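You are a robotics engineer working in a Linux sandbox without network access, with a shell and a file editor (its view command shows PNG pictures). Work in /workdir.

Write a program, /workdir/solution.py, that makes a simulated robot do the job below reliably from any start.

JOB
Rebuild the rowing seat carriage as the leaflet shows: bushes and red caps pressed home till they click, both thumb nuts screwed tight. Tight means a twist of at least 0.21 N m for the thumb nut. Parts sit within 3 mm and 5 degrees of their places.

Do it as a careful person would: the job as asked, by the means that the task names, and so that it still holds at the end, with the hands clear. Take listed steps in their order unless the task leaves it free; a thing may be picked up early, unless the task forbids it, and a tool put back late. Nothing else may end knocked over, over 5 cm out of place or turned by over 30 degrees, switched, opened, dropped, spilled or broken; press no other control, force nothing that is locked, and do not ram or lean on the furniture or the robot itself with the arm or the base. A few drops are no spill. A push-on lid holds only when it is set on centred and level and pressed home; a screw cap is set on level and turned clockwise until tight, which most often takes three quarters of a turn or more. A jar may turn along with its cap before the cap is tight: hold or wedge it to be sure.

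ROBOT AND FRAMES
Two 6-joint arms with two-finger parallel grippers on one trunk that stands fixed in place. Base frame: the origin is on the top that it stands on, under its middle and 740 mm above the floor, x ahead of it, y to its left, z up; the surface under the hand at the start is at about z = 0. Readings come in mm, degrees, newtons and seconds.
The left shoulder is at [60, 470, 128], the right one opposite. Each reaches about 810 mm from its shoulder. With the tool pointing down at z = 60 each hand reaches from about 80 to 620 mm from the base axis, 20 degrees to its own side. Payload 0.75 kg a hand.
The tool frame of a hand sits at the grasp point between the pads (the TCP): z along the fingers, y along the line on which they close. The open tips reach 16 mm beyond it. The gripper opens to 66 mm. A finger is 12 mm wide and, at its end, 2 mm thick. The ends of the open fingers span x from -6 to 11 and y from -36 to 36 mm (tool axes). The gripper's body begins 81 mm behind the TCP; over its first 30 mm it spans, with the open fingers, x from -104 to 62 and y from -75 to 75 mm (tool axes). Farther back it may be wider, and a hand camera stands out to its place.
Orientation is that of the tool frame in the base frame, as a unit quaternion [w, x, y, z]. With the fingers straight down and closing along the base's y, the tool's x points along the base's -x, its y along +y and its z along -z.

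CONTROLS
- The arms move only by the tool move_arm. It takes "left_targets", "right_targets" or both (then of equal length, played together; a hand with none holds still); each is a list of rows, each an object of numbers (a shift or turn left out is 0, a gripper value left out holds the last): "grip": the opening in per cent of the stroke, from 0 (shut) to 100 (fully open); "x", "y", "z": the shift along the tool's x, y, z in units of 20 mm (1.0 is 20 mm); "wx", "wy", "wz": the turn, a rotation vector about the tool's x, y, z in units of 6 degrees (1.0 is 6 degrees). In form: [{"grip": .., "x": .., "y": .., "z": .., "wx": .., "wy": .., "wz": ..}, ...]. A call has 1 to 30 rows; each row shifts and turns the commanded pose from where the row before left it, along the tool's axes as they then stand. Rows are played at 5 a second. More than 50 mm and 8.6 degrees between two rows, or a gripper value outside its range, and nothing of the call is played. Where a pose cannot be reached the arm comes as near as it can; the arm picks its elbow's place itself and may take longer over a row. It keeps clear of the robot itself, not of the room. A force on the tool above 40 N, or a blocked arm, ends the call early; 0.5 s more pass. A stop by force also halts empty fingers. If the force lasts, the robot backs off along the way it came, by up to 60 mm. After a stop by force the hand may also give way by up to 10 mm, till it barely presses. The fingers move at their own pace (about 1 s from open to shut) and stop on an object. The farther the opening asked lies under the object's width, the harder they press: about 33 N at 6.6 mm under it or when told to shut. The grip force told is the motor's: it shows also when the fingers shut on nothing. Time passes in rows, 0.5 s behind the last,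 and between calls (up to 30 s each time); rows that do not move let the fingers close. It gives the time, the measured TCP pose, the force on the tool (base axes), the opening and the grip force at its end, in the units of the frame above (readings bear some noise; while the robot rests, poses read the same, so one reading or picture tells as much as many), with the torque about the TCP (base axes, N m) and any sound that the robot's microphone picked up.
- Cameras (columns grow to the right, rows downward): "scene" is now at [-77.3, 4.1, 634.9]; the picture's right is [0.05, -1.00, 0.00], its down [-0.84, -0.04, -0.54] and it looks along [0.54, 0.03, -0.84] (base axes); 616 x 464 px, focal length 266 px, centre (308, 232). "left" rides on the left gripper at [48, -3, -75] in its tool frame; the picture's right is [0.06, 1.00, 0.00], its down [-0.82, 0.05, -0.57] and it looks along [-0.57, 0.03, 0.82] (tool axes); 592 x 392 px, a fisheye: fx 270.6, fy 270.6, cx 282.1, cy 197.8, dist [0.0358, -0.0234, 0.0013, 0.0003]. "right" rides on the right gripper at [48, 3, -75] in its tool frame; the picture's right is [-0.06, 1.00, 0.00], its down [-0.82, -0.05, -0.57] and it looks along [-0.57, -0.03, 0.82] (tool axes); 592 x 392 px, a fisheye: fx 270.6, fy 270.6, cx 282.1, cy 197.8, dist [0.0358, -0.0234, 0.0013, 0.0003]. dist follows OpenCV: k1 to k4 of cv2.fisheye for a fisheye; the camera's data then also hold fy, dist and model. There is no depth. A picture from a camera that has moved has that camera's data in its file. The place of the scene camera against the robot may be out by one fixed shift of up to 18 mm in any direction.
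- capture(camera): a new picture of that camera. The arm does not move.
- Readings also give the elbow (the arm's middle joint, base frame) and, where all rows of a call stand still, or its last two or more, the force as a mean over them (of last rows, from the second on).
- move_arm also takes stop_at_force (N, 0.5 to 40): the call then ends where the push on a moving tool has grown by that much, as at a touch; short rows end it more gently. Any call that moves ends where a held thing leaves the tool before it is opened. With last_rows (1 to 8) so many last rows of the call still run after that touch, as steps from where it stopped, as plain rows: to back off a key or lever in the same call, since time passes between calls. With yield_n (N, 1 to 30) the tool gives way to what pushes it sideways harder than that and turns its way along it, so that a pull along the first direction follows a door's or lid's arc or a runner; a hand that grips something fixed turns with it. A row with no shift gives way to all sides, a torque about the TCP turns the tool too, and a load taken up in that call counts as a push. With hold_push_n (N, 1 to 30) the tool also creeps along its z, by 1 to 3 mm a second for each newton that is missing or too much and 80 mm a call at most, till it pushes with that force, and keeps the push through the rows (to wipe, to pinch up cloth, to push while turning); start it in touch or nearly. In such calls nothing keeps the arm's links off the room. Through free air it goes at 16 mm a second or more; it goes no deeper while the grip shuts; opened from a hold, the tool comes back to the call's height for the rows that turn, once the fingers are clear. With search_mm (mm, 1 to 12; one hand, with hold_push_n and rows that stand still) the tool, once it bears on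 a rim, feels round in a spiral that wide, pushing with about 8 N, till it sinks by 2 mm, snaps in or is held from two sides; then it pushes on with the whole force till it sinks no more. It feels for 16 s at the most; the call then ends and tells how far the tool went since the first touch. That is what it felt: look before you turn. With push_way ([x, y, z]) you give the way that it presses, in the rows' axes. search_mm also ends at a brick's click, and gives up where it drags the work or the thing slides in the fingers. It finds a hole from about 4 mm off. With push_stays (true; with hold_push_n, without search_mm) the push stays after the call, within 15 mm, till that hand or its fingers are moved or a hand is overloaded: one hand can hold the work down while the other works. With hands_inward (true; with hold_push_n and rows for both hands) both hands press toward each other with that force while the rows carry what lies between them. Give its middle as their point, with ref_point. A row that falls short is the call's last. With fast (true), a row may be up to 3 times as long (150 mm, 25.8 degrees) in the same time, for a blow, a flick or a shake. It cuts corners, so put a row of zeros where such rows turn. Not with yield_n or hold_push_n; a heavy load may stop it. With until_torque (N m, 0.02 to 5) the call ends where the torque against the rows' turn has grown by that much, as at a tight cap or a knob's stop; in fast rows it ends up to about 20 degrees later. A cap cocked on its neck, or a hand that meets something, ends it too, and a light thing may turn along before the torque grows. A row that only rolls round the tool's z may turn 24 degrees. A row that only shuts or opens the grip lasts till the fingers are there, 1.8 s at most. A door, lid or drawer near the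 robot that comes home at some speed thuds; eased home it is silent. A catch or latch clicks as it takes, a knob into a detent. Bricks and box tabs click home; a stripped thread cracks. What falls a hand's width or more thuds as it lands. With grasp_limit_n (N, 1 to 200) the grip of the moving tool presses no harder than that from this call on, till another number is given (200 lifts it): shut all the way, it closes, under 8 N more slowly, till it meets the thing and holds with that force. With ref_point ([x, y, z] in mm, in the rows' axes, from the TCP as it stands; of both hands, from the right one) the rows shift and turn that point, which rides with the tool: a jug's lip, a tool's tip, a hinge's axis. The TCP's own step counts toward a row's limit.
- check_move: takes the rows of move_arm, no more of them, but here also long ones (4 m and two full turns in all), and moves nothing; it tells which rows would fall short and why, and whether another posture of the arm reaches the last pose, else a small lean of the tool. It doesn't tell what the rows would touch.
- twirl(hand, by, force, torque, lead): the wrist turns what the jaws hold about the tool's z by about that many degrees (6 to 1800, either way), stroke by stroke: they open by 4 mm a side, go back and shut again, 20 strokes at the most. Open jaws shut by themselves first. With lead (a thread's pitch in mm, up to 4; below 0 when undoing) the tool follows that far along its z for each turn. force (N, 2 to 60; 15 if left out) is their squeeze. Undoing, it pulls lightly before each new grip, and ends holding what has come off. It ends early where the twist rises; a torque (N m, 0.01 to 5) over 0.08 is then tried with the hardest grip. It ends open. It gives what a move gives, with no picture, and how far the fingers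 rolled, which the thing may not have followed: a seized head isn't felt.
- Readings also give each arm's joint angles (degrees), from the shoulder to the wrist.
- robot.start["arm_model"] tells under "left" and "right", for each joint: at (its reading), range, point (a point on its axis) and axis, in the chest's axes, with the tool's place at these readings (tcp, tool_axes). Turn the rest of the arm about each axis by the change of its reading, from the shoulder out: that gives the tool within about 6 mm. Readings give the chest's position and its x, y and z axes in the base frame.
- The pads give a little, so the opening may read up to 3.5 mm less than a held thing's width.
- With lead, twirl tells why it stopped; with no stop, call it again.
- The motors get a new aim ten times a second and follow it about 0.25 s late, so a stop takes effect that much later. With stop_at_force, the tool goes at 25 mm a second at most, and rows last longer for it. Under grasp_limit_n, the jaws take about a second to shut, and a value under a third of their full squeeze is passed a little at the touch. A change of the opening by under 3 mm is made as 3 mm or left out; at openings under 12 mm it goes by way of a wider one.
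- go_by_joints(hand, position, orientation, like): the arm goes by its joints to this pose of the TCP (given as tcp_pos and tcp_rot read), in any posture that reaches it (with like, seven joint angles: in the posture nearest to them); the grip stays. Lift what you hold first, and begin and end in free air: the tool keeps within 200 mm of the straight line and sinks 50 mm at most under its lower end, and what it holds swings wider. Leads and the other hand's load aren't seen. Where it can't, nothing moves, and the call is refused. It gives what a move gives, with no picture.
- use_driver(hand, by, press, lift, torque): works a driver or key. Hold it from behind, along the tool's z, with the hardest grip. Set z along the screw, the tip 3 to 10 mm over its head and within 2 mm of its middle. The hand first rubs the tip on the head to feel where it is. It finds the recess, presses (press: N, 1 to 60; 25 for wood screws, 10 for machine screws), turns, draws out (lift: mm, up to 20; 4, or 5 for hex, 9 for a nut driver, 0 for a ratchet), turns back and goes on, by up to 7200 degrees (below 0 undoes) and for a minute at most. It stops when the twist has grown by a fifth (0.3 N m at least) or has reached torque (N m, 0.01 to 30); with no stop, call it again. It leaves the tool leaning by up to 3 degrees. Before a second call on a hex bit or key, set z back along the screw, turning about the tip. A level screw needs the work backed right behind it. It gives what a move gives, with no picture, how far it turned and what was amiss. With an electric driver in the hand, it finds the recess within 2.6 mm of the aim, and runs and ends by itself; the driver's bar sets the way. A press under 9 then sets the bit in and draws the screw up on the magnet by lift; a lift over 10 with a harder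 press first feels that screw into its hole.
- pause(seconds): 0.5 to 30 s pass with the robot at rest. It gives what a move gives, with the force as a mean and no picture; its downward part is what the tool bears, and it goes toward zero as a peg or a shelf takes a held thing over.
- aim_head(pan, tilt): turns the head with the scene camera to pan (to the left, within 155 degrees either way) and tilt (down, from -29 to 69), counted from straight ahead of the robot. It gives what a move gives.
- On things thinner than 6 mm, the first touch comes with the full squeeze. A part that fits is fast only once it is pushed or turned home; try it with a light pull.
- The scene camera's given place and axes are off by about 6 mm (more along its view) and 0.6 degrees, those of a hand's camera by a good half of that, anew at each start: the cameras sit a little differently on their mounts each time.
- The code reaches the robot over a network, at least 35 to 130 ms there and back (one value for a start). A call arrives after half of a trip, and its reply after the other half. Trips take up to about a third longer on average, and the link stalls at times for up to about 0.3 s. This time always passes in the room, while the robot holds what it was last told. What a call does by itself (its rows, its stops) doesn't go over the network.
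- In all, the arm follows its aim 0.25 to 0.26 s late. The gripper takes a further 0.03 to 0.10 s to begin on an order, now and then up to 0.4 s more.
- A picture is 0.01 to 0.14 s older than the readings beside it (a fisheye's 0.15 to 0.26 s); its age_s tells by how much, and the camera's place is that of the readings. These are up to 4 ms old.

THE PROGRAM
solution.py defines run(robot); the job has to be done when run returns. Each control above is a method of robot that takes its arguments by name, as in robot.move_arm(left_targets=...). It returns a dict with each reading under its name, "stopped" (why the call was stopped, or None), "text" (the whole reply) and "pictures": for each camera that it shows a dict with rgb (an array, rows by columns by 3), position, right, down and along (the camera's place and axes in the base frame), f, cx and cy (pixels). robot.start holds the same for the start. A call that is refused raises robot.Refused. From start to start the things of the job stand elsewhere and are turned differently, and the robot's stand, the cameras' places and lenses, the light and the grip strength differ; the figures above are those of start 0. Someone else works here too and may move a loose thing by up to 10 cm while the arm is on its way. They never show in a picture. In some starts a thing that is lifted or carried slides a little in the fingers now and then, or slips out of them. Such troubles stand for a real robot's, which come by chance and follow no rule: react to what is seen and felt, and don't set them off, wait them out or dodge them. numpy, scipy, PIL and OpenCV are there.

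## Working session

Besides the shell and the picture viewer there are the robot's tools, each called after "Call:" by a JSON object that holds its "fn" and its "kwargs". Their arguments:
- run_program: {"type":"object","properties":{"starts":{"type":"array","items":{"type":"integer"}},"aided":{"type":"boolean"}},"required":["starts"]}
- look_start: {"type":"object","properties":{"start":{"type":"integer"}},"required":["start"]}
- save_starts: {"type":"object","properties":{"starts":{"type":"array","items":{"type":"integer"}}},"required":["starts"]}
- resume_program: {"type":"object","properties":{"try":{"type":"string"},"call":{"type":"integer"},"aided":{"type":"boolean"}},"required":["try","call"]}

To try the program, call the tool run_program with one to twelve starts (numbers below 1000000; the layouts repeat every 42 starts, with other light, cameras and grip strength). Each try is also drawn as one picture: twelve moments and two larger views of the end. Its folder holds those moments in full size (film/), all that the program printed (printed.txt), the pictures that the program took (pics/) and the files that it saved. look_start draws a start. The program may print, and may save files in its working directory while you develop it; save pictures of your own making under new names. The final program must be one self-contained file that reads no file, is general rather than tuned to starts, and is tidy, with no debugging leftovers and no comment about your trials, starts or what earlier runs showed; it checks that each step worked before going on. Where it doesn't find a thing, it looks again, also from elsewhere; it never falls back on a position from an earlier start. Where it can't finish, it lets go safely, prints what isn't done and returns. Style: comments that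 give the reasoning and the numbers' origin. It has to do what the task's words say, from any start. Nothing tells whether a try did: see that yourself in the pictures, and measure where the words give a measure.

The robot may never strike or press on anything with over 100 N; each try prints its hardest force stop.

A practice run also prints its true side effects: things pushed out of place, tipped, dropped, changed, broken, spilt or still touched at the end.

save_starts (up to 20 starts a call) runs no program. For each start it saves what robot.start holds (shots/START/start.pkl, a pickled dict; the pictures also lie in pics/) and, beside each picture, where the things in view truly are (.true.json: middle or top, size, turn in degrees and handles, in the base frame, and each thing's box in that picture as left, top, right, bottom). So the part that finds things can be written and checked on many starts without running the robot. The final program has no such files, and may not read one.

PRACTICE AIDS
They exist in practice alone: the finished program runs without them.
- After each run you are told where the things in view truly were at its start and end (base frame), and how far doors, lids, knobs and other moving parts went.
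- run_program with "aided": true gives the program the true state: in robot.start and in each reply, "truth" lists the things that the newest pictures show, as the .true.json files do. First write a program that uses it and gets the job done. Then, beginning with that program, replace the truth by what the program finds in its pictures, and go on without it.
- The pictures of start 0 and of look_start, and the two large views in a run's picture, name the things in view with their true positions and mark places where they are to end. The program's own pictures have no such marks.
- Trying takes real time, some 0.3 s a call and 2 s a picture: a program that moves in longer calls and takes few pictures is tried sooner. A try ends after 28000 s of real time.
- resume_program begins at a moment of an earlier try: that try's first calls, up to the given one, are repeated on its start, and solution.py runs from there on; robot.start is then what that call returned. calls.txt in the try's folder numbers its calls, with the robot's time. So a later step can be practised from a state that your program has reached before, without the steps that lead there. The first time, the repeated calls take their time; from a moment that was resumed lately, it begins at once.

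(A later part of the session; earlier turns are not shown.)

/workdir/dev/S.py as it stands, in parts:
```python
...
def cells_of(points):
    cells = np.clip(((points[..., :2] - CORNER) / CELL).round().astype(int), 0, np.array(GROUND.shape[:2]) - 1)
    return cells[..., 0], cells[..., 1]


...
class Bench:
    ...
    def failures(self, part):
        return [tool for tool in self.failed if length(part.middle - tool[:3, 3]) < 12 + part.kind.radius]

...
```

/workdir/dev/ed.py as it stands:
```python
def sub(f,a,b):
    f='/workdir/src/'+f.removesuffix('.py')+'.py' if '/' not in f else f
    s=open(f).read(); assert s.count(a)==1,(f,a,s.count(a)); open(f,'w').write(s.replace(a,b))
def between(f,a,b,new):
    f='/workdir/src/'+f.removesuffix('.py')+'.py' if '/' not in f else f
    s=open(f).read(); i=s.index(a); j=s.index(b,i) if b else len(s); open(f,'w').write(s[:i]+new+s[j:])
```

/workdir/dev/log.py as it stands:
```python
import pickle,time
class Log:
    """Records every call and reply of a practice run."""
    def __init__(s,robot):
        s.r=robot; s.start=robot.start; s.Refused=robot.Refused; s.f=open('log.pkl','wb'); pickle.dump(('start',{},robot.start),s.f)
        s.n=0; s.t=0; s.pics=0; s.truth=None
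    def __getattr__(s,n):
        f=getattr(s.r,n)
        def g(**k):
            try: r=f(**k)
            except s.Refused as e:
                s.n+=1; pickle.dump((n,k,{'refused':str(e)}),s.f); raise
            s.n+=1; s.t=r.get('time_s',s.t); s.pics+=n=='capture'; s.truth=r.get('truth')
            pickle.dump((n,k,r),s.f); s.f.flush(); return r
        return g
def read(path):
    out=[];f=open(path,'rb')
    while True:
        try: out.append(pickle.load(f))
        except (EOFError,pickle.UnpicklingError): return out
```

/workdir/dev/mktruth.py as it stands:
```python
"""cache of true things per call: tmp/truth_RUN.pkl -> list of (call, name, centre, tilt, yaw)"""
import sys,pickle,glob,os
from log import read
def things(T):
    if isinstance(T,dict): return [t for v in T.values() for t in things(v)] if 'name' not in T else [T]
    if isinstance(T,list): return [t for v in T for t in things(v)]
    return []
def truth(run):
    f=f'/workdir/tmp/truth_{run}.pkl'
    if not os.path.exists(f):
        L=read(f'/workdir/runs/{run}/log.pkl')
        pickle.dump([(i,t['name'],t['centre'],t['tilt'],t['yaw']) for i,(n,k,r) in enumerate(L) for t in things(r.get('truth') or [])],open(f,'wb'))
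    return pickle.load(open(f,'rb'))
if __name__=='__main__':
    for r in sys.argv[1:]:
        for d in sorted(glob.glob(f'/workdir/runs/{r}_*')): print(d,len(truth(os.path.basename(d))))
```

```bash
cd /workdir/dev; python3 - <<'E'
from ed import sub
sub('70_job','''        for hand, part in product((self.right, self.left), self.room.loose):
            cell, failed = cells_of(part.middle), self.failures(part)
            if part.kind is kind and (part.sure or self.room.top[cell]) and not (part.close and self.room.clutter[cell]):''',
'''        for hand, part in product((self.right, self.left), (part for part in self.room.loose if part.kind is kind)):
            cell, failed = cells_of(part.middle), self.failures(part)
            if (part.sure or self.room.top[cell]) and not (part.close and self.room.clutter[cell]):''')
E
cd ..; grep -n "" runs/025_start41/notes.txt | grep -v "settle\|reach \[" | sed -n '/STEP 11/,$p' | cut -c1-230 | head -120
```

```text
324:[388 p95 t670] STEP 11 thumb nut
325:[388 p95 t670] candidate thumb nut 0.01 right [ 258.5 -277.8   12.5] [0. 0. 1.] 0.91 29.10 0
326:[390 p96 t673]    sees thumb nut [ 257.8 -276.8   12.5] 0 0.74;
327:[390 p96 t673] candidate thumb nut -8.00 right [ 257.8 -276.8   12.5] [0. 0. 1.] 0.74 29.36 0
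328:[392 p97 t675]    near 0.93 [ 0.1  0.6 -0.8  0.1 -0.  16.5]
331:[395 p97 t681]    grip 28.80 30.50 [0.4, 0.0, 2.5]
332:[397 p98 t682]    load thumb nut 1.00 [-0.6 -0.  29. ] [  1.1  -0.  -57.3] 28.80
333:[399 p99 t688]    load thumb nut 0.97 [-0.4 -0.  28.9] [  0.4  -0.  -57.3] 28.80
334:[399 p99 t688]    frame right 0.95 37 [ 1.9 -0.   0.7 -0.   0.  -0.3]
340:[406 p99 t703]    thread 101.36 199.72 None [ 12.6  68.8 104.5]
341:[407 p100 t703]    load thumb nut 0.82 [-1.1 -0.1 30.2] [  0.2  -0.  -57.3] 28.80
342:[407 p100 t703]    on axle 0.72 [ -0.6  -2.  103.5]
344:[415 p101 t714]    check 0.00 [-0.  0.  0.  0.  0.  0.]
345:[415 p101 t714]    check 0.00 [0.  0.  6.5 0.  0.  0. ]
346:[418 p102 t724]    check 0.00 [0. 0. 0. 0. 0. 0.]
347:[418 p102 t724]    check 0.00 [0.  0.  6.5 0.  0.  0. ]
348:[420 p103 t727]    check 0.00 [0. 0. 0. 0. 0. 0.]
349:[420 p103 t727]    check 0.00 [0.  0.  6.5 0.  0.  0. ]
350:[420 p103 t727]    check 0.00 [-0.  0.  3.  0.  0.  0.]
351:[420 p103 t727]    check 0.00 [0. 0. 3. 0. 0. 0.]
352:[420 p103 t727]    check 0.00 [0. 0. 3. 0. 0. 0.]
353:[420 p103 t727] TROUBLE the thumb nut is not on its pin
354:[422 p104 t732] loose push cap [  73. -114.] 0 0.99; thumb nut [ 182. -342.] 180 0.98; push cap [ 385. -324.] 0 0.94; thumb nut [337. -74.] 90 0.50;
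355:[424 p105 t739]    sees thumb nut [356.  -65.5 110. ] 90 0.48; thumb nut [ 181.8 -342.5   12.5] 180 0.98; thumb nut [ 735.2 -386.5   14.1] 66 0.48; thumb nut [ -98.5 -259.    14.1] 66 0.45; thumb nut [ 647.2 -552.8   14.1] 66 
356:[424 p105 t739] candidate thumb nut 15.28 right [ 181.8 -342.5   12.5] [ 0.  0. -1.] 0.98 76.34 -40
357:[426 p106 t742]    sees thumb nut [ 176.  -339.2   12.5] 180 0.93; thumb nut [  99.2 -365.5   14.1] 66 0.43; thumb nut [ 150.5 -407.    14.1] 66 0.42; thumb nut [356.  -65.5 110. ] 90 0.48; thumb nut [ 735.2 -386.5   14.1] 66 
358:[426 p106 t742] candidate thumb nut 7.25 right [ 176.  -339.2   12.5] [ 0.  0. -1.] 0.93 78.44 -40
359:[428 p107 t744]    other -0.24 0.97 [0. 0. 1.]
360:[428 p107 t744]    near 0.97 [  0.6   5.3 -25.6 179.3 -16.   -0. ]
361:[430 p108 t748]    near 0.88 [-1.2  0.4 -1.   0.1 -0.  -0.6]
364:[433 p108 t753]    grip 28.80 30.00 [-0.6, 0.9, 3.7]
365:[435 p109 t754]    load thumb nut 1.00 [-0.1 -0.  27.5] [  1.6   0.  -57.3] 28.80
366:[437 p110 t760]    load thumb nut 0.94 [ 0.  -0.  27.4] [  1.3  -0.  -57.3] 28.80
367:[437 p110 t760]    frame right 0.93 40 [-0.7 -2.5 -1.7  0.   0.1 -0.5]
370:[441 p110 t771]    thread 99.89 199.58 None [15.2 67.  99.6]
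371:[442 p111 t771]    load thumb nut 0.94 [-0.5 -0.2 27.8] [  1.6  -0.1 -57.3] 28.80
372:[442 p111 t771]    on axle 0.91 [ 1.9 -1.7 98.1]
376:[450 p111 t784]    stroke 478.56 True False 28.40 4.00
380:[457 p111 t796]    stroke 792.17 True False 28.40 5.00
384:[464 p111 t810]    stroke 1105.03 True False 28.40 5.00
387:[470 p111 t821]    stroke 1419.47 True False 28.40 9.00
391:[478 p111 t839]    stroke 1731.68 True False 28.40 25.00
394:[485 p111 t849]    tighten -157.01 -0.22
395:[486 p111 t850]    tighten -157.01 0.09
396:[487 p111 t851]    tighten -156.54 0.40
397:[488 p111 t852]    tighten -156.46 0.35
398:[489 p111 t853]    tighten -155.70 0.43
399:[490 p111 t854]    tighten -155.59 0.34
400:[491 p111 t854]    tighten -154.98 0.41
401:[492 p111 t855]    tighten -154.83 0.34
402:[493 p111 t856]    tighten -154.40 0.42
403:[494 p111 t857]    tighten -154.18 0.34
404:[495 p111 t858]    tighten -153.68 0.44
405:[496 p111 t859]    tighten -153.52 0.38
406:[496 p111 t859]    stroke 1742.51 False True 28.40 39.00
407:[499 p112 t861]    check 0.93 [-0.5 -0.3  0.1 -0.1  0.   0.8]
408:[499 p112 t861]    check 0.95 [-0.4 -0.3  0.4 -0.   0.   0.7]
409:[499 p112 t861] STEP 12 thumb nut
410:[499 p112 t861] candidate thumb nut 58.66 left [356.  -65.5 110. ] [0. 1. 0.] 0.48 90.00 -40
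411:[504 p113 t875]    sees thumb nut [  99.2 -365.5   14.1] 66 0.43; thumb nut [ 150.5 -407.    14.1] 66 0.42; thumb nut [356.  -65.5 110. ] 90 0.48; thumb nut [ 735.2 -386.5   14.1] 66 0.48; thumb nut [ -98.5 -259.    14.1] 66 0
412:[506 p114 t880] loose push cap [  74. -114.] 0 0.98; push cap [ 386. -323.] 0 0.93; thumb nut [ 45. -36.] 90 0.59;
413:[506 p114 t880] candidate thumb nut 47.30 right [ 44.8 -36.   15.6] [1.  0.3 0. ] 0.59 195.00 48
414:[508 p115 t889]    sees push cap [  74.5 -108.8    8. ] 0 0.93; thumb nut [ 59.2 -38.5  15.6] 90 0.73; thumb nut [-57.5 -67.2  15.6] 90 0.35; thumb nut [ 736.8 -385.5   14.1] 66 0.49; thumb nut [ 637.5 -552.    14.1] 66 0.41; 
415:[508 p115 t889] candidate thumb nut 8.61 right [ 59.2 -38.5  15.6] [-0.9  0.5  0. ] 0.73 330.00 -40
416:[511 p116 t898]    other -0.36 -0.36 [ 0.9 -0.4 -0.1]
417:[511 p116 t898]    other -0.36 0.70 [-0.5 -0.8  0.2]
418:[511 p116 t898]    near 0.70 [-13.2  20.9  -7.    4.2  17.   88.2]
419:[514 p117 t910]    near 0.84 [ 2.6  2.4  4.7 13.8 -0.6 -7.5]
420:[515 p117 t912] TROUBLE the arm is in its own way
421:[520 p118 t923] loose push cap [  74. -114.] 0 0.99; push cap [ 386. -323.] 0 0.93; thumb nut [ 45. -36.] 90 0.59; thumb nut [ 737. -386.] 66 0.51;
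422:[520 p118 t923] candidate thumb nut 87.92 right [ 44.8 -36.   15.6] [1.  0.3 0. ] 0.59 195.00 48
423:[522 p119 t932]    sees push cap [  74.5 -108.8    8. ] 0 0.96; thumb nut [ 59.2 -38.5  15.6] 90 0.73; thumb nut [-84.  -96.8  15.6] 90 0.39; thumb nut [-56.8 -66.2  15.6] 90 0.38; thumb nut [ 736.8 -385.5   14.1] 66 0.51; thu
424:[522 p119 t932] candidate thumb nut 27.11 right [ 59.2 -38.5  15.6] [-0.9  0.5  0. ] 0.73 150.00 36
425:[524 p120 t935]    other -0.65 -0.36 [ 0.9 -0.5  0. ]
426:[524 p120 t935]    other -0.36 0.44 [-0.6 -0.8 -0.1]
427:[524 p120 t935]    near 0.44 [-8.8 22.5  0.2  0.7 -9.  81.6]
428:[524 p120 t935] candidate thumb nut 55.51 right [ 59.2 -38.5  15.6] [-0.9  0.5  0. ] 0.73 330.00 -12
429:[527 p121 t946]    sees push cap [  76. -112.    8.] 0 0.99; thumb nut [ 52.8 -33.5  15.6] 90 0.75; thumb nut [ -87.2 -229.8   14.1] 66 0.51; thumb nut [-84.8 -93.8  15.6] 90 0.41; thumb nut [ 259.  -137.5   42.1] 66 0.39; thu
430:[527 p121 t946] candidate thumb nut 68.69 right [ 52.8 -33.5  15.6] [-0.5 -0.9  0. ] 0.75 60.00 48
431:[529 p122 t951]    other 0.76 -0.12 [0.5 0.8 0.1]
432:[529 p122 t951]    near 0.76 [ 2.8  1.9  0.8 11.3 11.3 -3.7]
433:[530 p122 t953] TROUBLE the arm is in its own way
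434:[534 p123 t961] loose push cap [  74. -114.] 0 0.99; push cap [ 386. -323.] 0 0.93; thumb nut [ 45. -36.] 90 0.60; thumb nut [ 737. -386.] 66 0.50;
435:[535 p124 t961] loose push cap [  74. -114.] 0 0.98; push cap [ 386. -323.] 0 0.93; thumb nut [ 44. -42.] 90 0.59; thumb nut [ 738. -386.] 66 0.51;
436:[536 p125 t961] loose push cap [  74. -114.] 0 0.98; push cap [ 386. -323.] 0 0.94; thumb nut [ 45. -36.] 90 0.59;
437:[538 p126 t972]    sees thumb nut [ 44.8 -36.   15.6] 90 0.59; thumb nut [ 736.8 -385.5   14.1] 66 0.50; thumb nut [ 646.5 -551.2   14.1] 66 0.42; thumb nut [736.  531.2  14.1] 66 0.39; thumb nut [ 678.5 -551.2   14.1] 66 0.39
438:[540 p127 t978]    sees thumb nut [ 44.8 -36.   15.6] 90 0.59; thumb nut [ 736.8 -385.5   14.1] 66 0.50; thumb nut [ 646.5 -551.2   14.1] 66 0.42; thumb nut [736.  531.2  14.1] 66 0.39; thumb nut [ 678.5 -551.2   14.1] 66 0.39
439:[542 p128 t982]    sees thumb nut [ 44.8 -36.   15.6] 90 0.59; thumb nut [ 736.8 -385.5   14.1] 66 0.50; thumb nut [ 646.5 -551.2   14.1] 66 0.42; thumb nut [736.  531.2  14.1] 66 0.39; thumb nut [ 678.5 -551.2   14.1] 66 0.39
440:[544 p129 t984]    sees thumb nut [340.  -23.2 110. ] 90 0.64; thumb nut [ 44.8 -36.   15.6] 90 0.59; thumb nut [ 736.8 -385.5   14.1] 66 0.50; thumb nut [ 646.5 -551.2   14.1] 66 0.42; thumb nut [736.  531.2  14.1] 66 0.39; t
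441:[544 p129 t984] candidate thumb nut 17.04 right [340.  -23.2 110. ] [-0.9  0.5  0. ] 0.64 150.00 -40
442:[546 p130 t989]    other -0.94 -1.74 [ 0.9 -0.5  0. ]
443:[546 p130 t989]    other -0.94 -0.74 [0.5 0.9 0. ]
444:[546 p130 t989]    near -0.74 [-23.1  -6.2   0.    0.    0.  -90. ]
445:[546 p130 t989] candidate thumb nut 65.94 right [340.  -23.2 110. ] [-0.9  0.5  0. ] 0.64 330.00 48
446:[548 p131 t998]    sees thumb nut [356.    0.  108.6] 66 0.36; thumb nut [ 44.8 -36.   15.6] 90 0.59; thumb nut [ 736.8 -385.5   14.1] 66 0.50; thumb nut [ 646.5 -551.2   14.1] 66 0.42; thumb nut [736.  531.2  14.1] 66 0.39; t
447:[548 p131 t998] candidate thumb nut 82.34 right [356.    0.  108.6] [ 0.9 -0.2  0.4] 0.36 -15.00 12
448:[550 p132 t1000]    other -0.53 0.02 [-0.9  0.   0.5]
449:[550 p132 t1000]    other 0.02 -0.02 [ 0.  -1.  -0.1]
450:[550 p132 t1000]    near 0.02 [  25.8   -2.7   -0.5   -6.6   28.1 -173. ]
451:[552 p133 t1006]    sees thumb nut [ 65.  -37.8  14.1] 66 0.57; thumb nut [256.  -88.   42.1] 66 0.49; thumb nut [ 259.  -148.    43.5] 90 0.41; thumb nut [356.    0.  108.6] 66 0.36; thumb nut [ 736.8 -385.5   14.1] 66 0.50; 
452:[552 p133 t1006] candidate thumb nut 73.10 right [256.  -88.   42.1] [0.9 0.  0.4] 0.49 0.00 24
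453:[554 p134 t1010]    sees thumb nut [ 65.  -37.8  14.1] 66 0.57; thumb nut [256.  -88.   42.1] 66 0.49; thumb nut [ 259.  -148.    43.5] 90 0.41; thumb nut [356.    0.  108.6] 66 0.36; thumb nut [ 736.8 -385.5   14.1] 66 0.50; 
454:[556 p135 t1015]    sees thumb nut [ 60.8 -52.   15.6] 90 0.47; thumb nut [ 40.8 -18.2  15.6] 90 0.36; thumb nut [256.  -88.   42.1] 66 0.49; thumb nut [ 259.  -148.    43.5] 90 0.41; thumb nut [356.    0.  108.6] 66 0.36; thu
455:[558 p136 t1018]    sees thumb nut [ 60.8 -52.   15.6] 90 0.47; thumb nut [ 40.8 -18.2  15.6] 90 0.36; thumb nut [256.  -88.   42.1] 66 0.49; thumb nut [ 259.  -148.    43.5] 90 0.41; thumb nut [356.    0.  108.6] 66 0.36; thu
456:[561 p137 t1027]    sees thumb nut [373.   -5.5  42.1] 66 0.39; thumb nut [ 60.8 -52.   15.6] 90 0.47; thumb nut [ 40.8 -18.2  15.6] 90 0.36; thumb nut [256.  -88.   42.1] 66 0.49; thumb nut [ 259.  -148.    43.5] 90 0.41; thu
457:[564 p138 t1034]    sees thumb nut [ 294.5 -174.5   42.1] 66 0.43; thumb nut [ 368.8 -196.8   14.1] 66 0.37; thumb nut [373.   -5.5  42.1] 66 0.39; thumb nut [ 60.8 -52.   15.6] 90 0.47; thumb nut [ 40.8 -18.2  15.6] 90 0.36; 
458:[564 p138 t1034] candidate thumb nut 87.99 right [ 368.8 -196.8   14.1] [0.  0.9 0.4] 0.37 90.00 24
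459:[566 p139 t1038]    sees thumb nut [ 367.2 -175.2   43.5] 90 0.45; thumb nut [284.  -61.5 108.6] 66 0.38; thumb nut [ 294.5 -174.5   42.1] 66 0.43; thumb nut [373.   -5.5  42.1] 66 0.39; thumb nut [ 60.8 -52.   15.6] 90 0.47; 
460:[566 p139 t1038] candidate thumb nut 66.52 right [ 367.2 -175.2   43.5] [-0.7  0.7  0. ] 0.45 135.00 24
461:[568 p140 t1041]    other -0.14 -1.18 [ 0.7 -0.7 -0.1]
462:[568 p140 t1041]    other -0.14 -0.07 [ 1.   0.1 -0. ]
463:[568 p140 t1041]    near -0.14 [ 6.5  6.5 -4.3 10.6  8.4  6. ]
464:[568 p140 t1041] candidate thumb nut 71.25 right [284.  -61.5 108.6] [-0.9  0.2  0.4] 0.38 165.00 -40
465:[570 p141 t1047]    sees thumb nut [ 46.5 -44.   15.6] 90 0.48; thumb nut [ 367.2 -175.2   43.5] 90 0.45; thumb nut [284.  -61.5 108.6] 66 0.38; thumb nut [ 294.5 -174.5   42.1] 66 0.43; thumb nut [373.   -5.5  42.1] 66 0.39; 
466:[573 p142 t1056]    sees thumb nut [356.   17.   42.1] 66 0.42; thumb nut [ 46.5 -44.   15.6] 90 0.48; thumb nut [ 367.2 -175.2   43.5] 90 0.45; thumb nut [284.  -61.5 108.6] 66 0.38; thumb nut [ 294.5 -174.5   42.1] 66 0.43; 
467:[576 p143 t1063]    sees thumb nut [ 258.2 -167.2   42.1] 66 0.36; thumb nut [356.   17.   42.1] 66 0.42; thumb nut [ 46.5 -44.   15.6] 90 0.48; thumb nut [ 367.2 -175.2   43.5] 90 0.45; thumb nut [284.  -61.5 108.6] 66 0.38; 
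468:[579 p144 t1069]    sees thumb nut [ 258.2 -167.2   42.1] 66 0.36; thumb nut [356.   17.   42.1] 66 0.42; thumb nut [ 46.5 -44.   15.6] 90 0.48; thumb nut [ 367.2 -175.2   43.5] 90 0.45; thumb nut [284.  -61.5 108.6] 66 0.38; 
469:[582 p145 t1077]    sees thumb nut [ 52.  -32.8  15.6] 90 0.55; thumb nut [ -85.8 -218.5   15.6] 90 0.37; thumb nut [ 258.2 -167.2   42.1] 66 0.36; thumb nut [356.   17.   42.1] 66 0.42; thumb nut [ 367.2 -175.2   43.5] 90 0.4
470:[584 p146 t1080]    sees thumb nut [ 52.  -32.8  15.6] 90 0.55; thumb nut [ -85.8 -218.5   15.6] 90 0.37; thumb nut [ 258.2 -167.2   42.1] 66 0.36; thumb nut [356.   17.   42.1] 66 0.42; thumb nut [ 367.2 -175.2   43.5] 90 0.4
471:[586 p147 t1084]    sees thumb nut [ 371.2 -175.2   42.1] 66 0.36; thumb nut [ 52.  -32.8  15.6] 90 0.55; thumb nut [ -85.8 -218.5   15.6] 90 0.37; thumb nut [ 258.2 -167.2   42.1] 66 0.36; thumb nut [356.   17.   42.1] 66 0.4
```

```bash
cd /workdir; for d in runs/025_start*; do echo == $d; grep -A0 -h "thread \|on axle\|cap at\|STEP 1[1-4]\|TROUBLE the thumb" $d/notes.txt | cut -c1-150; done; cat dev/t77.py | head -40; cat dev/tr.py
```

```text
== runs/025_start27
[387 p96 t675] STEP 11 thumb nut
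--
[406 p100 t709]    thread 101.76 199.96 None [ 12.5  69.6 106.4]
--
[407 p101 t709]    on axle 0.77 [ -1.6  -0.6 104. ]
[408 p101 t713] TROUBLE the thumb nut has not taken its thread
--
[425 p106 t747]    thread 101.09 199.28 stopped in row 27 (right hand): the force on the tool passed its limit at 40 N (the readings are from after th
--
[426 p107 t747]    on axle 0.87 [  0.6  -0.8 100.1]
--
[476 p108 t834] STEP 12 thumb nut
--
[492 p111 t863]    thread 100.60 199.54 None [ 12.7 -70.9 100. ]
--
[493 p112 t863]    on axle 0.82 [ -0.2  -0.5 101.3]
--
[531 p113 t930] STEP 13 push cap
--
[545 p116 t953]    cap at [-1.   0.1 97.2]
--
[549 p117 t958] STEP 14 push cap
--
[562 p120 t978]    cap at [-0.7  1.1 97.8]
== runs/025_start33
[387 p93 t636] STEP 11 thumb nut
--
[407 p97 t672]    thread 102.02 199.33 None [ 14.7  71.1 101.4]
--
[408 p98 t672]    on axle 0.82 [ 0.8  0.4 99.2]
--
[446 p99 t737] STEP 12 thumb nut
--
[464 p103 t767]    thread 100.78 194.36 None [ 14.7 -71.2  99.6]
--
[465 p104 t767]    on axle 0.84 [-0.2 -0.3 98.2]
--
[513 p105 t842] STEP 13 push cap
--
[530 p109 t868]    cap at [-0.2  0.1 96.9]
--
[534 p110 t875] STEP 14 push cap
--
[549 p114 t899]    cap at [ 0.3  0.9 98.1]
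== runs/025_start38
[398 p98 t664] STEP 11 thumb nut
--
[416 p102 t696]    thread 102.42 199.88 None [ 14.8  71.7 109.2]
--
[417 p103 t696]    on axle 0.67 [  1.4   0.8 109. ]
[418 p103 t701] TROUBLE the thumb nut has not taken its thread
--
[436 p108 t734]    thread 99.83 199.25 None [13.2 69.4 99.7]
--
[437 p109 t734]    on axle 0.81 [ 2.5 -2.  97.6]
[438 p109 t739] TROUBLE the thumb nut has not taken its thread
--
[469 p117 t793]    thread 100.83 199.75 None [ 12.7  68.2 100.3]
--
[470 p118 t793]    on axle 0.77 [-0.2 -0.1 98.2]
--
[518 p119 t869] STEP 12 thumb nut
--
[535 p123 t901]    thread 100.11 184.98 None [ 13.5 -72.   99.5]
--
[536 p124 t901]    on axle 0.86 [  1.3   0.1 100.9]
--
[583 p125 t972] STEP 13 push cap
--
[597 p129 t995]    cap at [-0.3 -1.3 96.8]
--
[601 p130 t1000] STEP 14 push cap
--
[617 p134 t1020]    cap at [-0.6  1.1 97.4]
== runs/025_start41
[388 p95 t670] STEP 11 thumb nut
--
[406 p99 t703]    thread 101.36 199.72 None [ 12.6  68.8 104.5]
--
[407 p100 t703]    on axle 0.72 [ -0.6  -2.  103.5]
--
[420 p103 t727] TROUBLE the thumb nut is not on its pin
--
[441 p110 t771]    thread 99.89 199.58 None [15.2 67.  99.6]
--
[442 p111 t771]    on axle 0.91 [ 1.9 -1.7 98.1]
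--
[499 p112 t861] STEP 12 thumb nut
== runs/025_start42
== runs/025_start43
[323 p81 t512] STEP 11 thumb nut
--
[341 p85 t544]    thread 102.07 200.15 None [ 13.   68.8 101.1]
--
[342 p86 t544]    on axle 0.82 [ 2.  -1.  99.9]
--
[390 p87 t622] STEP 12 thumb nut
--
[408 p91 t651]    thread 99.96 191.59 None [ 12.1 -73.5  99.3]
--
[409 p92 t651]    on axle 0.84 [-0.3 -1.7 99. ]
--
[452 p93 t720] STEP 13 push cap
--
[470 p97 t746]    cap at [-1.2 -2.8 98.8]
--
[474 p98 t751] STEP 14 push cap
--
[486 p101 t768]    cap at [-1.4 -0.2 98.9]
== runs/025_start44
[371 p91 t625] STEP 11 thumb nut
--
[389 p95 t657]    thread 100.88 200.08 None [ 13.2  68.9 106.2]
--
[390 p96 t657]    on axle 0.82 [  1.7  -1.  104.3]
[391 p96 t662] TROUBLE the thumb nut has not taken its thread
--
[407 p101 t693]    thread 100.43 199.75 None [12.8 69.3 99.7]
--
[408 p102 t693]    on axle 0.84 [-0.3 -0.1 99. ]
--
[450 p103 t764] STEP 12 thumb nut
--
[470 p107 t795]    thread 101.34 184.90 None [ 12.4 -70.8 100.9]
--
[471 p108 t795]    on axle 0.89 [-0.4 -0.3 99.3]
--
[507 p109 t860] STEP 13 push cap
--
[522 p112 t885]    cap at [ -0.6  -0.3 102.8]
--
[528 p113 t894] STEP 14 push cap
--
[545 p117 t923]    cap at [-1.1  1.  98.3]
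== runs/025_start45
== runs/025_start46
[401 p96 t671] STEP 11 thumb nut
--
[419 p100 t704]    thread 102.63 199.50 None [  9.7  70.2 102.7]
--
[420 p101 t704]    on axle 0.53 [ -4.4  -0.8 102. ]
--
[478 p102 t790] STEP 12 thumb nut
--
[497 p106 t822]    thread 100.92 185.96 None [ 12.5 -72.5 100.4]
--
[498 p107 t822]    on axle 0.89 [  0.5  -0.2 101.1]
--
[546 p108 t896] STEP 13 push cap
--
[588 p119 t957]    cap at [-0.5 -0.2 97.6]
--
[600 p121 t974] STEP 14 push cap
--
[614 p124 t993]    cap at [-0.7  1.4 99.2]
== runs/025_start47
== runs/025_start48
[414 p102 t709] STEP 11 thumb nut
--
[431 p106 t742]    thread 102.42 200.08 None [ 14.3  72.  101.2]
--
[432 p107 t742]    on axle 0.78 [ 1.9  0.4 99.3]
--
[491 p108 t832] STEP 12 thumb nut
--
[525 p116 t893]    thread 100.58 186.99 None [ 13.4 -72.1 100.2]
--
[526 p117 t893]    on axle 0.89 [-0.1 -0.2 98.5]
--
[564 p118 t960] STEP 13 push cap
--
[578 p122 t979]    cap at [-1.1 -0.3 97.9]
--
[582 p123 t984] STEP 14 push cap
--
[690 p163 t1175]    cap at [ -0.5   0.6 100.2]
== runs/025_start49
import re,glob,os,sys
from mktruth import truth
for d in sorted(g for r in sys.argv[1:] for g in glob.glob(f'/workdir/runs/{r}_start*')):
    N=open(d+'/notes.txt').read().splitlines(); T=truth(os.path.basename(d))
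    for i,l in enumerate(N):
        m=re.search(r'\[(\d+).* thread (\S+) (None|stop).*\[(.*?)\]',l)
        if not m or 'reach' not in N[i-1] or 'on axle' not in N[i+2]: continue
        touch=94.5-float(re.search(r'reach \[(.*?)\]',N[i-1])[1].split()[2]); z=float(m[4].split()[2]); n=int(m[1])
        n0=int(re.match(r'\[(\d+)',N[i-1])[1])
        tz=[[t[2][2]-12.5 for t in T if t[0]==k and 'thumb' in t[1] and t[2][2]>109] for k in(n0,n)]
        nxt=next((re.sub(r'\[.*?\] +','',x,count=1)[:34] for x in N[i+3:] if 'settle' not in x),'')
        if float(m[2])<215: print(d[14:].replace('_start','_'),n,f'{touch:.1f} {z-touch:+.1f}',m[2][:3],m[3],tz,N[i+2].split('axle')[1],nxt)
import sys
from log import read
# tr.py RUN NAME: true track of the things of that name, whenever it changes
L=read(f'/workdir/runs/{sys.argv[1]}/log.pkl'); last=None; seen=set()
lo,hi=(int(a) for a in sys.argv[3:5]) if len(sys.argv)>3 else (0,1e9)
for i,(n,k,r) in enumerate(L):
    T=r.get('truth')
    if not T or not lo<=i<=hi: continue
    T=T if isinstance(T,list) else T
    if i==0 and len(sys.argv)>5: print(T)
    def things(T):
        if isinstance(T,dict): return [t for v in T.values() for t in things(v)] if 'name' not in T else [T]
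        if isinstance(T,list): return [t for v in T for t in things(v)]
        return []
    for t in things(T):
        if sys.argv[2] in t['name']:
            key=(tuple(round(c/4) for c in t['centre']),round(t['tilt']/10))
            if key not in seen: seen.add(key); print(i,n,t['name'],t['centre'],'tilt',t['tilt'],'yaw',t['yaw'],t['foot_top_z'])
```

```bash
cd /workdir; cat src/30_arm*
```

```text
# ------------------------------------------------------------------ the gripper

STROKE = 66.0
TIP = 16.4      # the fingertips' reach beyond the TCP
PAD_X = 2.5     # the middle of a fingertip's width, along the tool's x

# Sections through a finger, measured in the hand cameras' pictures: z, the span in x,
# and how far its inner and outer face lie outside half the opening.
FINGER = np.array([[TIP, -2, 8, 0, 2.5], [-25, -17, 18, 4, 20], [-44, -25, 26, 6, 27],
                   [-58, -27, 25, 7, 28], [-81, -22, 22, 7, 28]])


def finger_corners(width, side):
    return np.array([[x, side * (width / 2 + y), z]
                     for z, *spans in FINGER for x in spans[:2] for y in spans[2:]])


@cache
def gripper_points(width):
    """Points on the fingers and the gripper's body, dense enough that no pin fits between them."""
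    points = []
    for z in np.arange(TIP, -81, -7.5):
        x0, x1, inner, outer = (np.interp(-z, -FINGER[:, 0], FINGER[:, column]) for column in range(1, 5))
        points += [[x, side * (width / 2 + y), z] for side in (-1, 1)
                   for x in np.linspace(x0, x1, int((x1 - x0) / 13) + 2)
                   for y in np.linspace(inner, outer, int((outer - inner) / 13) + 2)]
    # The rail, the two cameras and the wrist.
    for xs, ys, zs in (((-22, 0, 22), np.linspace(-75, 75, 7), (-81, -111)), ((38, 62), (-15, 15), (-68, -100)),
                       ((-104, -80, -55), (-35, 0, 35), (-92, -135)), ((-40, 40), (-40, 40), (-160, -220))):
        points += [[x, y, z] for x in xs for y in ys for z in zs]
    return np.array(points, float)


def leaning(yaw, tilt=0.0):
    """Tool axes for fingers that point down, tilted toward the heading yaw, and close across it."""
    return turn(Z * yaw) @ turn(Y * (180 - tilt))


def finger_edges(width):
    """The sharp edges of both fingers that stand out against the table in the hand's camera."""
    edges = []
    for side in (-1, 1):
        near, far, root, back, knuckle = (
            [x, side * (width / 2 + y), z] for x, y, z in
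            [(7.69, -0.1, 16.44), (-1.94, -0.14, 16.44), (-24.95, 6.27, -46.7),
             (7.69, 2.32, 16.44), (14.81, 17.33, -18.8)])
        edges += [straight(near, far, -side * Y, 1.8), straight(far, root, -side * Y),
                  straight(back, knuckle, X + side * Y, 2.8)]
    return joined(edges)


def nominal_mount(hand):
    """Pose of a hand's camera in the tool frame: the stated one, with its usual decimals."""
    side = 1 if hand == "right" else -1
    axes = np.array([[-0.0597 * side, 0.9982, -0.0002 * side], [-0.8168, -0.0489 * side, -0.5748],
                     [-0.5738, -0.0342 * side, 0.8183]]).T
    return pose([48, 2.9 * side, -74.7], Rotation.from_matrix(axes).as_matrix())


# ------------------------------------------------------------------ the arms

def read_pose(reading, hand):
    w, x, y, z = reading[hand + "_tcp_rot"]
    return pose(reading[hand + "_tcp_pos"], Rotation.from_quat([x, y, z, w]).as_matrix())


class Chain:
    """Kinematics of one arm, elbow up.

    Its angles: azimuth, the upper arm's lean from the vertical, elbow, forearm
    roll, wrist pitch, tool roll.
    """

    NEAR = 90.0     # the wrist keeps this far from the shoulder's upright axis, where the azimuth would flip

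    def __init__(self, start, hand):
        model = {key: np.array(value, float) for key, value in start["arm_model"][hand].items()}
        real = model["range"][:, 1] > model["range"][:, 0]
        points, axes = model["point"][real] + start["chest position"], model["axis"][real]
        tcp = model["tcp"] + start["chest position"]
        self.shoulder = points[1]
        self.upper, self.fore, self.hand = length(np.diff([*points[[1, 2, 4]], tcp], axis=0))
        angles = self.angles(pose(tcp, model["tool_axes"].T))
        across = turn(Z * angles[0]) @ Y
        own_axes = [Z, across, across, points[4] - points[2], across, tcp - points[4]]
        signs = np.sign((axes * own_axes).sum(1))
        ends = angles[:, None] + signs[:, None] * (model["range"][real] - model["at"][real, None])
        self.low, self.high = ends.min(1), ends.max(1)
        # Stay clear of the stretched elbow and the straight wrist, where small moves need large turns,
        # and leave the tool some roll for corrections.
        self.low[2], self.low[4] = 17, 12
        self.low[5], self.high[5] = -166, 166

    def links(self, angles):
        """The elbow's and the wrist's place, and the tool's axes."""
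        forearm = turn(Z * angles[0]) @ turn(Y * (angles[1] + angles[2]))
        elbow = self.shoulder + self.upper * (forearm @ turn(-Y * angles[2]))[:, 2]
        return (elbow, elbow + self.fore * forearm[:, 2],
                forearm @ turn(Z * angles[3]) @ turn(Y * angles[4]) @ turn(Z * angles[5]))

    def pose(self, angles):
        _, wrist, axes = self.links(angles)
        return pose(wrist + self.hand * axes[:, 2], axes)

    def angles(self, tool):
        """The angles for a pose; out of reach, the arm is stretched toward it."""
        wrist = tool[:3, 3] - self.hand * tool[:3, 2] - self.shoulder
        cosine = (wrist @ wrist - self.upper ** 2 - self.fore ** 2) / (2 * self.upper * self.fore)
        elbow = np.arccos(np.clip(cosine, -1, 1))
        lean = (np.arctan2(length(wrist[:2]), wrist[2])
                - np.arctan2(self.fore * np.sin(elbow), self.upper + self.fore * np.cos(elbow)))
        azimuth, lean, elbow = heading(wrist), np.degrees(lean), np.degrees(elbow)
        rest = (turn(Z * azimuth) @ turn(Y * (lean + elbow))).T @ tool[:3, :3]
        return np.array([azimuth, lean, elbow, heading(rest[:2, 2]), off_upright(rest[:, 2]),
                         heading([-rest[2, 0], rest[2, 1]])])

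    def drawn_in(self, tool):
        """The level shift along the arm that brings a pose within reach."""
        wrist = tool[:3, 3] - self.hand * tool[:3, 2] - self.shoulder
        reach = (self.upper + self.fore) * np.cos(np.radians(self.low[2] / 2 + 1.5))
        out = length(wrist[:2])
        return unit(wrist * [1, 1, 0]) * (np.clip(out, self.NEAR + 15, np.sqrt(max(reach ** 2 - wrist[2] ** 2, 4e4))) - out)

    def slack(self, angles):
        """The least distance of any joint from the end of its range, with 4 mm of the wrist's way as a degree."""
        out = np.sin(np.radians(np.cumsum(angles[1:3]))) @ [self.upper, self.fore]
        return min(*(angles - self.low), *(self.high - angles), (out - self.NEAR) / 4)

    def levers(self, angles):
        """The tool's level distance from the shoulder and the elbow, in 500 and 300 mm."""
        upper, fore, hand = np.sin(np.radians(np.cumsum(angles[[1, 2, 4]]))) * [self.upper, self.fore, self.hand]
        return np.array([(upper + fore + hand) / 500, (fore + hand) / 300])


class Belief:
    """One Gaussian belief about the frame's place and about the errors of arms and cameras."""

    # The spread of each quantity before anything is seen, from the robot's description.
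    SHARED = {"frame": [30, 30, 8], "scene": [9, 9, 11, 0.6, 0.6, 0.6]}
    PER_ARM = {"joints": [1.5, 2, 2, 2.5, 2.5, 2.5], "base": [3, 3, 3, 0.2, 0.2, 0], "sag": [0.5, 0.5],
               "play": [0.1] * 6, "mount": [2.7, 2.1, 3.5, 0.3, 0.3, 0.3], "drift": [0.6] * 3 + [0.2] * 3}

    def __init__(self):
        spreads = dict(self.SHARED)
        spreads.update({(hand, name): spread for hand in ("left", "right") for name, spread in self.PER_ARM.items()})
        ends = np.cumsum([len(spread) for spread in spreads.values()])
        self.at = {key: slice(end - len(spread), end) for (key, spread), end in zip(spreads.items(), ends)}
        self.spread = np.concatenate(list(spreads.values())).astype(float)
        self.mean, self.cov = np.zeros(ends[-1]), np.diag(self.spread ** 2)

    def forget(self, key, kept):
        """Let a quantity fade back toward its prior."""
        at = self.at[key]
        self.mean[at] *= kept
        self.cov[at] *= kept
        self.cov[:, at] *= kept
        self.cov[at, at] += np.diag((1 - kept ** 2) * self.spread[at] ** 2)

    def loosen(self, key, spread):
        self.cov[self.at[key], self.at[key]] += np.diag(np.square(spread))

    def frame(self, state=None):
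        x, y, yaw = (self.mean if state is None else state)[self.at["frame"]]
        return pose([x, y, 0], turn(Z * yaw))


class Arm:
    """One arm: where its tool truly is, and how to bring it somewhere despite sag and friction."""

    # A joint comes to rest short of its command by about this much friction, and gravity
    # adds this much at the shoulder and the elbow for each unit of Chain.levers.
    FRICTION = np.array([0.3, 0.72, 0.45, 0.16, 0.09, 0.25])
    SAG = np.array([1.3, 0.48])
    LEAST = np.array([0.04, 0.12, 0.04, 0.03, 0.03, 0.1])   # smaller moves of a joint are left out
    LEAN = 1.3          # how far the tool may lean so that a large joint need not move

    def __init__(self, robot, hand, belief):
        self.robot, self.hand, self.belief = robot, hand, belief
        self.chain, self.mount0 = Chain(robot.start, hand), nominal_mount(hand)
        self.stated_mount = invert(read_pose(robot.start, hand)) @ View(robot.start["pictures"][hand]).pose
        self.reading = robot.start
        self.clicked = False                    # whether a click was heard since this was last cleared
        self.angles = self.chain.angles(read_pose(robot.start, hand))
        self.command = read_pose(robot.start, hand)     # the commanded pose, which rows are relative to,
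        self.sure = False                               # and whether it is known exactly
        self.way = np.zeros(6)                  # the way in which each joint moved last
        # Each joint's lag as (offset, friction), refined from where its moves end.
        self.lag = np.c_[np.zeros(6), self.FRICTION]
        self.lag_cov = np.array([np.diag([0.15 ** 2, (0.3 * band) ** 2]) for band in self.FRICTION])
        self.bias = np.zeros((2, 6))            # what is left of the lag in the present posture, for either way
        self.barred = []                        # tool poses at which the robot would not go on
        self.load = None                        # the Part in the fingers, in the tool's axes

    @property
    def width(self):
        return self.reading[self.hand + "_width"]

    @property
    def twist(self):
        """The torque with which the tool turns its load clockwise."""
        return -read_pose(self.reading, self.hand)[:3, 2] @ self.reading[self.hand + "_torque"]

    @property
    def focus(self):
        """The point of the tool that has to be exact: the held part's underside, or else the fingertips."""
        return TIP * Z if self.load is None else self.load.place[:3, 3]

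    def tool(self, angles=None, state=None):
        """The tool's true pose when the joints read these angles."""
        angles = self.angles if angles is None else angles
        state = self.belief.mean if state is None else state
        joints, base, sag, play, drift = (state[self.belief.at[self.hand, name]]
                                          for name in ("joints", "base", "sag", "play", "drift"))
        true = angles + joints + play * self.way
        true[1:3] += sag * self.chain.levers(angles)
        foot = pose(self.chain.shoulder)
        return nudge(nudge(foot, base) @ invert(foot) @ self.chain.pose(true), drift)

    def mount(self, state=None):
        return nudge(self.mount0, (self.belief.mean if state is None else state)[self.belief.at[self.hand, "mount"]])

    def camera(self, state=None):
        return self.tool(state=state) @ self.mount(state)

    def solve(self, goal, rounds=4):
        """The joint readings at which the tool truly has this pose."""
        angles = self.chain.angles(goal)
        for _ in range(rounds):
            angles = self.chain.angles(goal @ invert(self.tool(angles)) @ self.chain.pose(angles))
        return angles

    def note(self, reading):
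        angles = self.chain.angles(read_pose(reading, self.hand))
        change = angles - self.angles
        # What the model leaves unexplained changes over some 20 degrees of the large joints.
        self.belief.forget((self.hand, "drift"), 0.97 * np.exp(-length(change / [20, 20, 20, 40, 40, 90])))
        self.reading, self.angles = reading, angles
        self.clicked |= bool(re.search(r"heard:.*(snap|click)", reading["text"]))

    def dragging(self, angles):
        """The way and strength of each joint's friction. The shoulder's grows with its load."""
        return self.way * [1, self.chain.levers(angles)[0], 1, 1, 1, 1]

    def trailing(self, angles):
        """How far the joints come to rest beyond their commands."""
        lag = np.where(self.way > 0, *self.bias) + self.lag[:, 0] - self.dragging(angles) * self.lag[:, 1]
        lag[1:3] += self.SAG * self.chain.levers(angles) * (1 if self.load is None else self.load.kind.burden)
        return lag

    def jump(self, angles):
        """Go by the joints, which also makes the commanded pose known."""
        self.way = np.where(abs(angles - self.angles) > 0.7, np.sign(angles - self.angles), 0)
        self.bias[:] = 0
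        goal = self.chain.pose(angles - self.trailing(angles))
        x, y, z, w = Rotation.from_matrix(goal[:3, :3]).as_quat()
        try:
            self.note(self.robot.go_by_joints(hand=self.hand, position=goal[:3, 3].tolist(), orientation=[w, x, y, z],
                                              like=list(self.reading[self.hand + "_joint angles"])))
            self.command, self.sure = goal, not self.reading["stopped"]
        except self.robot.Refused:
            say("   jump refused", angles)  #DEV
            self.sure = False

    def lose_command(self):
        """After a stop or a push of its own, the robot commands about what holds the arm where it is."""
        self.way, self.bias = np.zeros(6), np.zeros((2, 6))
        self.command, self.sure = self.chain.pose(self.angles - self.trailing(self.angles)), False

    def rows_to(self, goal):
        """Rows that take the command to this pose; a row may hold 50 mm and 8.6 degrees."""
        step = step_to(goal, self.command)
        count = int(max(length(step[:3]) / 49, length(step[3:]) / 8.4)) + 1
        rows = []
        for _ in range(count):
            own = (step.reshape(2, 3) / count) @ self.command[:3, :3] / [[20], [6]]
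            rows.append(dict(zip(("x", "y", "z", "wx", "wy", "wz"), own.ravel().tolist())))
            self.command = nudge(self.command, step / count)
        return rows

    def play(self, rows, **options):
        """Send rows, 30 at a time; True if all were played."""
        for first in range(0, len(rows), 30):
            self.note(self.robot.move_arm(**{self.hand + "_targets": rows[first:first + 30]}, **options))
            if "out of reach" in self.reading["text"]:
                self.lose_command()
                # A single row is the last of its call anyway.
                if len(rows) > 1:
                    self.barred.append(self.tool())
                    raise Trouble("the arm is in its own way")
            if self.reading["stopped"] or "hold_push_n" in options:
                self.lose_command()
            if self.reading["stopped"]:
                return False
        return True

    def follow(self, path, opening=None, **options):
        """Move the joints through these readings, one a row, and let them settle. True if nothing stopped them."""
        rows, line, at = [], [self.command], self.angles
        aim = self.chain.angles(self.command)
        for angles in path:
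            moves = abs(angles - at) > self.LEAST
            self.way, at = np.where(moves, np.sign(angles - at), self.way), np.where(moves, angles, at)
            aim = np.where(moves, at - self.trailing(at), aim)
            rows += self.rows_to(self.chain.pose(aim))
            line += [nudge(line[-1], t * step_to(self.command, line[-1])) for t in np.linspace(0.2, 1, 5)]
        rows.append({})
        if opening is not None:
            rows[0]["grip"] = float(np.clip(100 * opening / STROKE, 0, 100))
        way = self.way
        played = self.play(rows, **options)
        if not played and "row's line" in self.reading["stopped"]:
            # After a touch the command goes back along its line until the tool barely presses.
            self.way = way
            barely = self.chain.pose(self.angles - self.trailing(self.angles))
            self.command = min(line, key=lambda command: length(command[:3, 3] - barely[:3, 3]))
        return played

    def learn_lag(self, before, wanted):
        """Kalman update of each joint's lag from where it came to rest after a clear move through free air."""
        for joint in np.flatnonzero(((wanted - before) * self.way > 1) & (wanted[2] > 35)):
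            effect = np.array([1, -self.dragging(wanted)[joint]])
            gain = self.lag_cov[joint] @ effect
            gain /= effect @ gain + (0.1 + 0.25 * self.FRICTION[joint]) ** 2
            self.lag[joint] += gain * np.clip(self.angles[joint] - wanted[joint], -0.5, 0.5)
            self.lag_cov[joint] += 0.02 ** 2 * np.diag([1, 0.2]) - np.outer(gain, effect @ self.lag_cov[joint])

    def swing(self, stations, **options):
        """Move through joint readings, evenly in between, with a soft start and stop."""
        stations = np.array([self.angles, *stations])
        self.bias[:] = 0
        cost = [0.0]
        for a, b in zip(stations, stations[1:]):
            shift = length(np.diff([self.chain.pose(a + t * (b - a))[:3, 3] for t in (0, 0.5, 1)], axis=0)).sum()
            spin = length(step_to(self.chain.pose(b), self.chain.pose(a))[3:])
            cost.append(cost[-1] + max(shift / 40, spin / 7.5, abs(b - a).max() / 7.5, 1e-3))
        times = np.linspace(0, 1, int(cost[-1]) + 4)[1:]
        done = np.cumsum(np.minimum(np.minimum(np.arange(len(times)), np.arange(len(times))[::-1]) + 0.5, 2))
        path = np.array([np.interp(done / done[-1] * cost[-1], cost, joint) for joint in stations.T]).T
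        played = self.follow(path, **options)
        if played and self.sure:
            self.learn_lag(path[-4:][0], path[-1])
        return played

    def spared(self, angles, last, leans):
        """Readings that put the focus where these do, but leave azimuth and elbow as they last were.

        The large joints stick and then slip by some millimetres; the wrist does not. It makes up for them
        as long as that leans the tool by no more than the given degrees.
        """
        moves = slopes(lambda angles: self.chain.pose(angles) @ pose(self.focus), angles)
        kept, large, others = [0, 1, 2, 5], [0, 2], [1, 3, 4, 5]
        changes = np.eye(6)[:, large]
        changes[others] = -np.linalg.lstsq(moves[np.ix_(kept, others)], moves[np.ix_(kept, large)])[0]
        most = leans / np.maximum(length((moves[3:] @ changes).T), abs(changes).max(0) / 3)
        return angles + changes @ np.clip((last - angles)[large], -most, most)

    def slide(self, goal, pace=15.0, leans=(LEAN, LEAN), **options):
        """Move the tool straight to a true pose, at most pace mm a row. True if nothing stopped it."""
        here, path = self.tool(), [self.angles]
        step = step_to(goal, here)
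        count = int(max(length(step[:3]) / pace, length(step[3:]) / 5)) + 2
        done = np.cumsum(np.r_[np.ones(count - 1), 0.4])
        for t in done / done[-1]:
            path.append(self.spared(self.solve(nudge(here, step * t)), path[-1], np.array(leans)))
        played = self.follow(path[1:], **options)
        if played:
            # What a large joint misses is mostly friction, and holds for that way alone. What the wrist
            # misses is partly sag, and tells nothing when it may touch something.
            telling = np.array([self.way > 0, self.way < 0], float)
            telling[:, 3:] = np.maximum(telling[:, 3:], 0.4) * ("stop_at_force" not in options)
            moved = abs(path[-1] - path[0]) > self.LEAST
            self.bias += telling * moved * np.clip(0.7 * (self.angles - path[-1]), -1, 1)
        return played

    def roll(self, by, pace=24.0, **options):
        """Turn the last joint alone, by at most pace degrees a row. True if nothing stopped it."""
        count = int(abs(by) / pace) + 1
        self.command, self.way[5] = self.command @ pose(axes=turn(Z * by)), np.sign(by)
        return self.play([{"wz": by / count / 6}] * count, **options)

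    def picture(self):
        """A view from this hand's camera, with the fingers marked as hiding the room."""
        view = View(self.robot.capture(camera=self.hand)["pictures"][self.hand])
        # The arm creeps on a little after a move; the picture tells the readings that go with it.
        self.angles = self.chain.angles(view.pose @ invert(self.stated_mount))
        view.pose = self.camera()
        for side in (-1, 1):
            corners = finger_corners(self.width, side)[:-4]
            between = (corners[:, None] + corners[None]) / 2
            pixels = view.pixels(carry(invert(self.mount()), between.reshape(-1, 3)))
            # The fingers' roots and the gripper's body fill the picture's lower corners.
            view.cover(np.vstack([pixels, view.centre + [side * 300, 200], [pixels[pixels[:, 1].argmax(), 0], 400]]))
        return view

    def find_fingers(self, picture):
        """Learn how the camera sits on the hand from the fingers in its picture."""
        view, edges, belief = View(picture), finger_edges(self.width), self.belief

        def place_of(state):
            return invert(self.mount(state))

        dark = -np.log(view.rgb.mean(-1) + 25)
        start = search_edges(view, edges, place_of, belief.mean, belief.cov, dark, (5, 4, 3, 2))
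        fit = fit_edges(view, lambda _: edges, place_of, belief.mean, belief.cov, (4, 3, 2, 1.5), to_lighter, start)
        if fit.share > 0.6:
            belief.mean, belief.cov = fit.state, fit.cov
        return fit.share > 0.6
```

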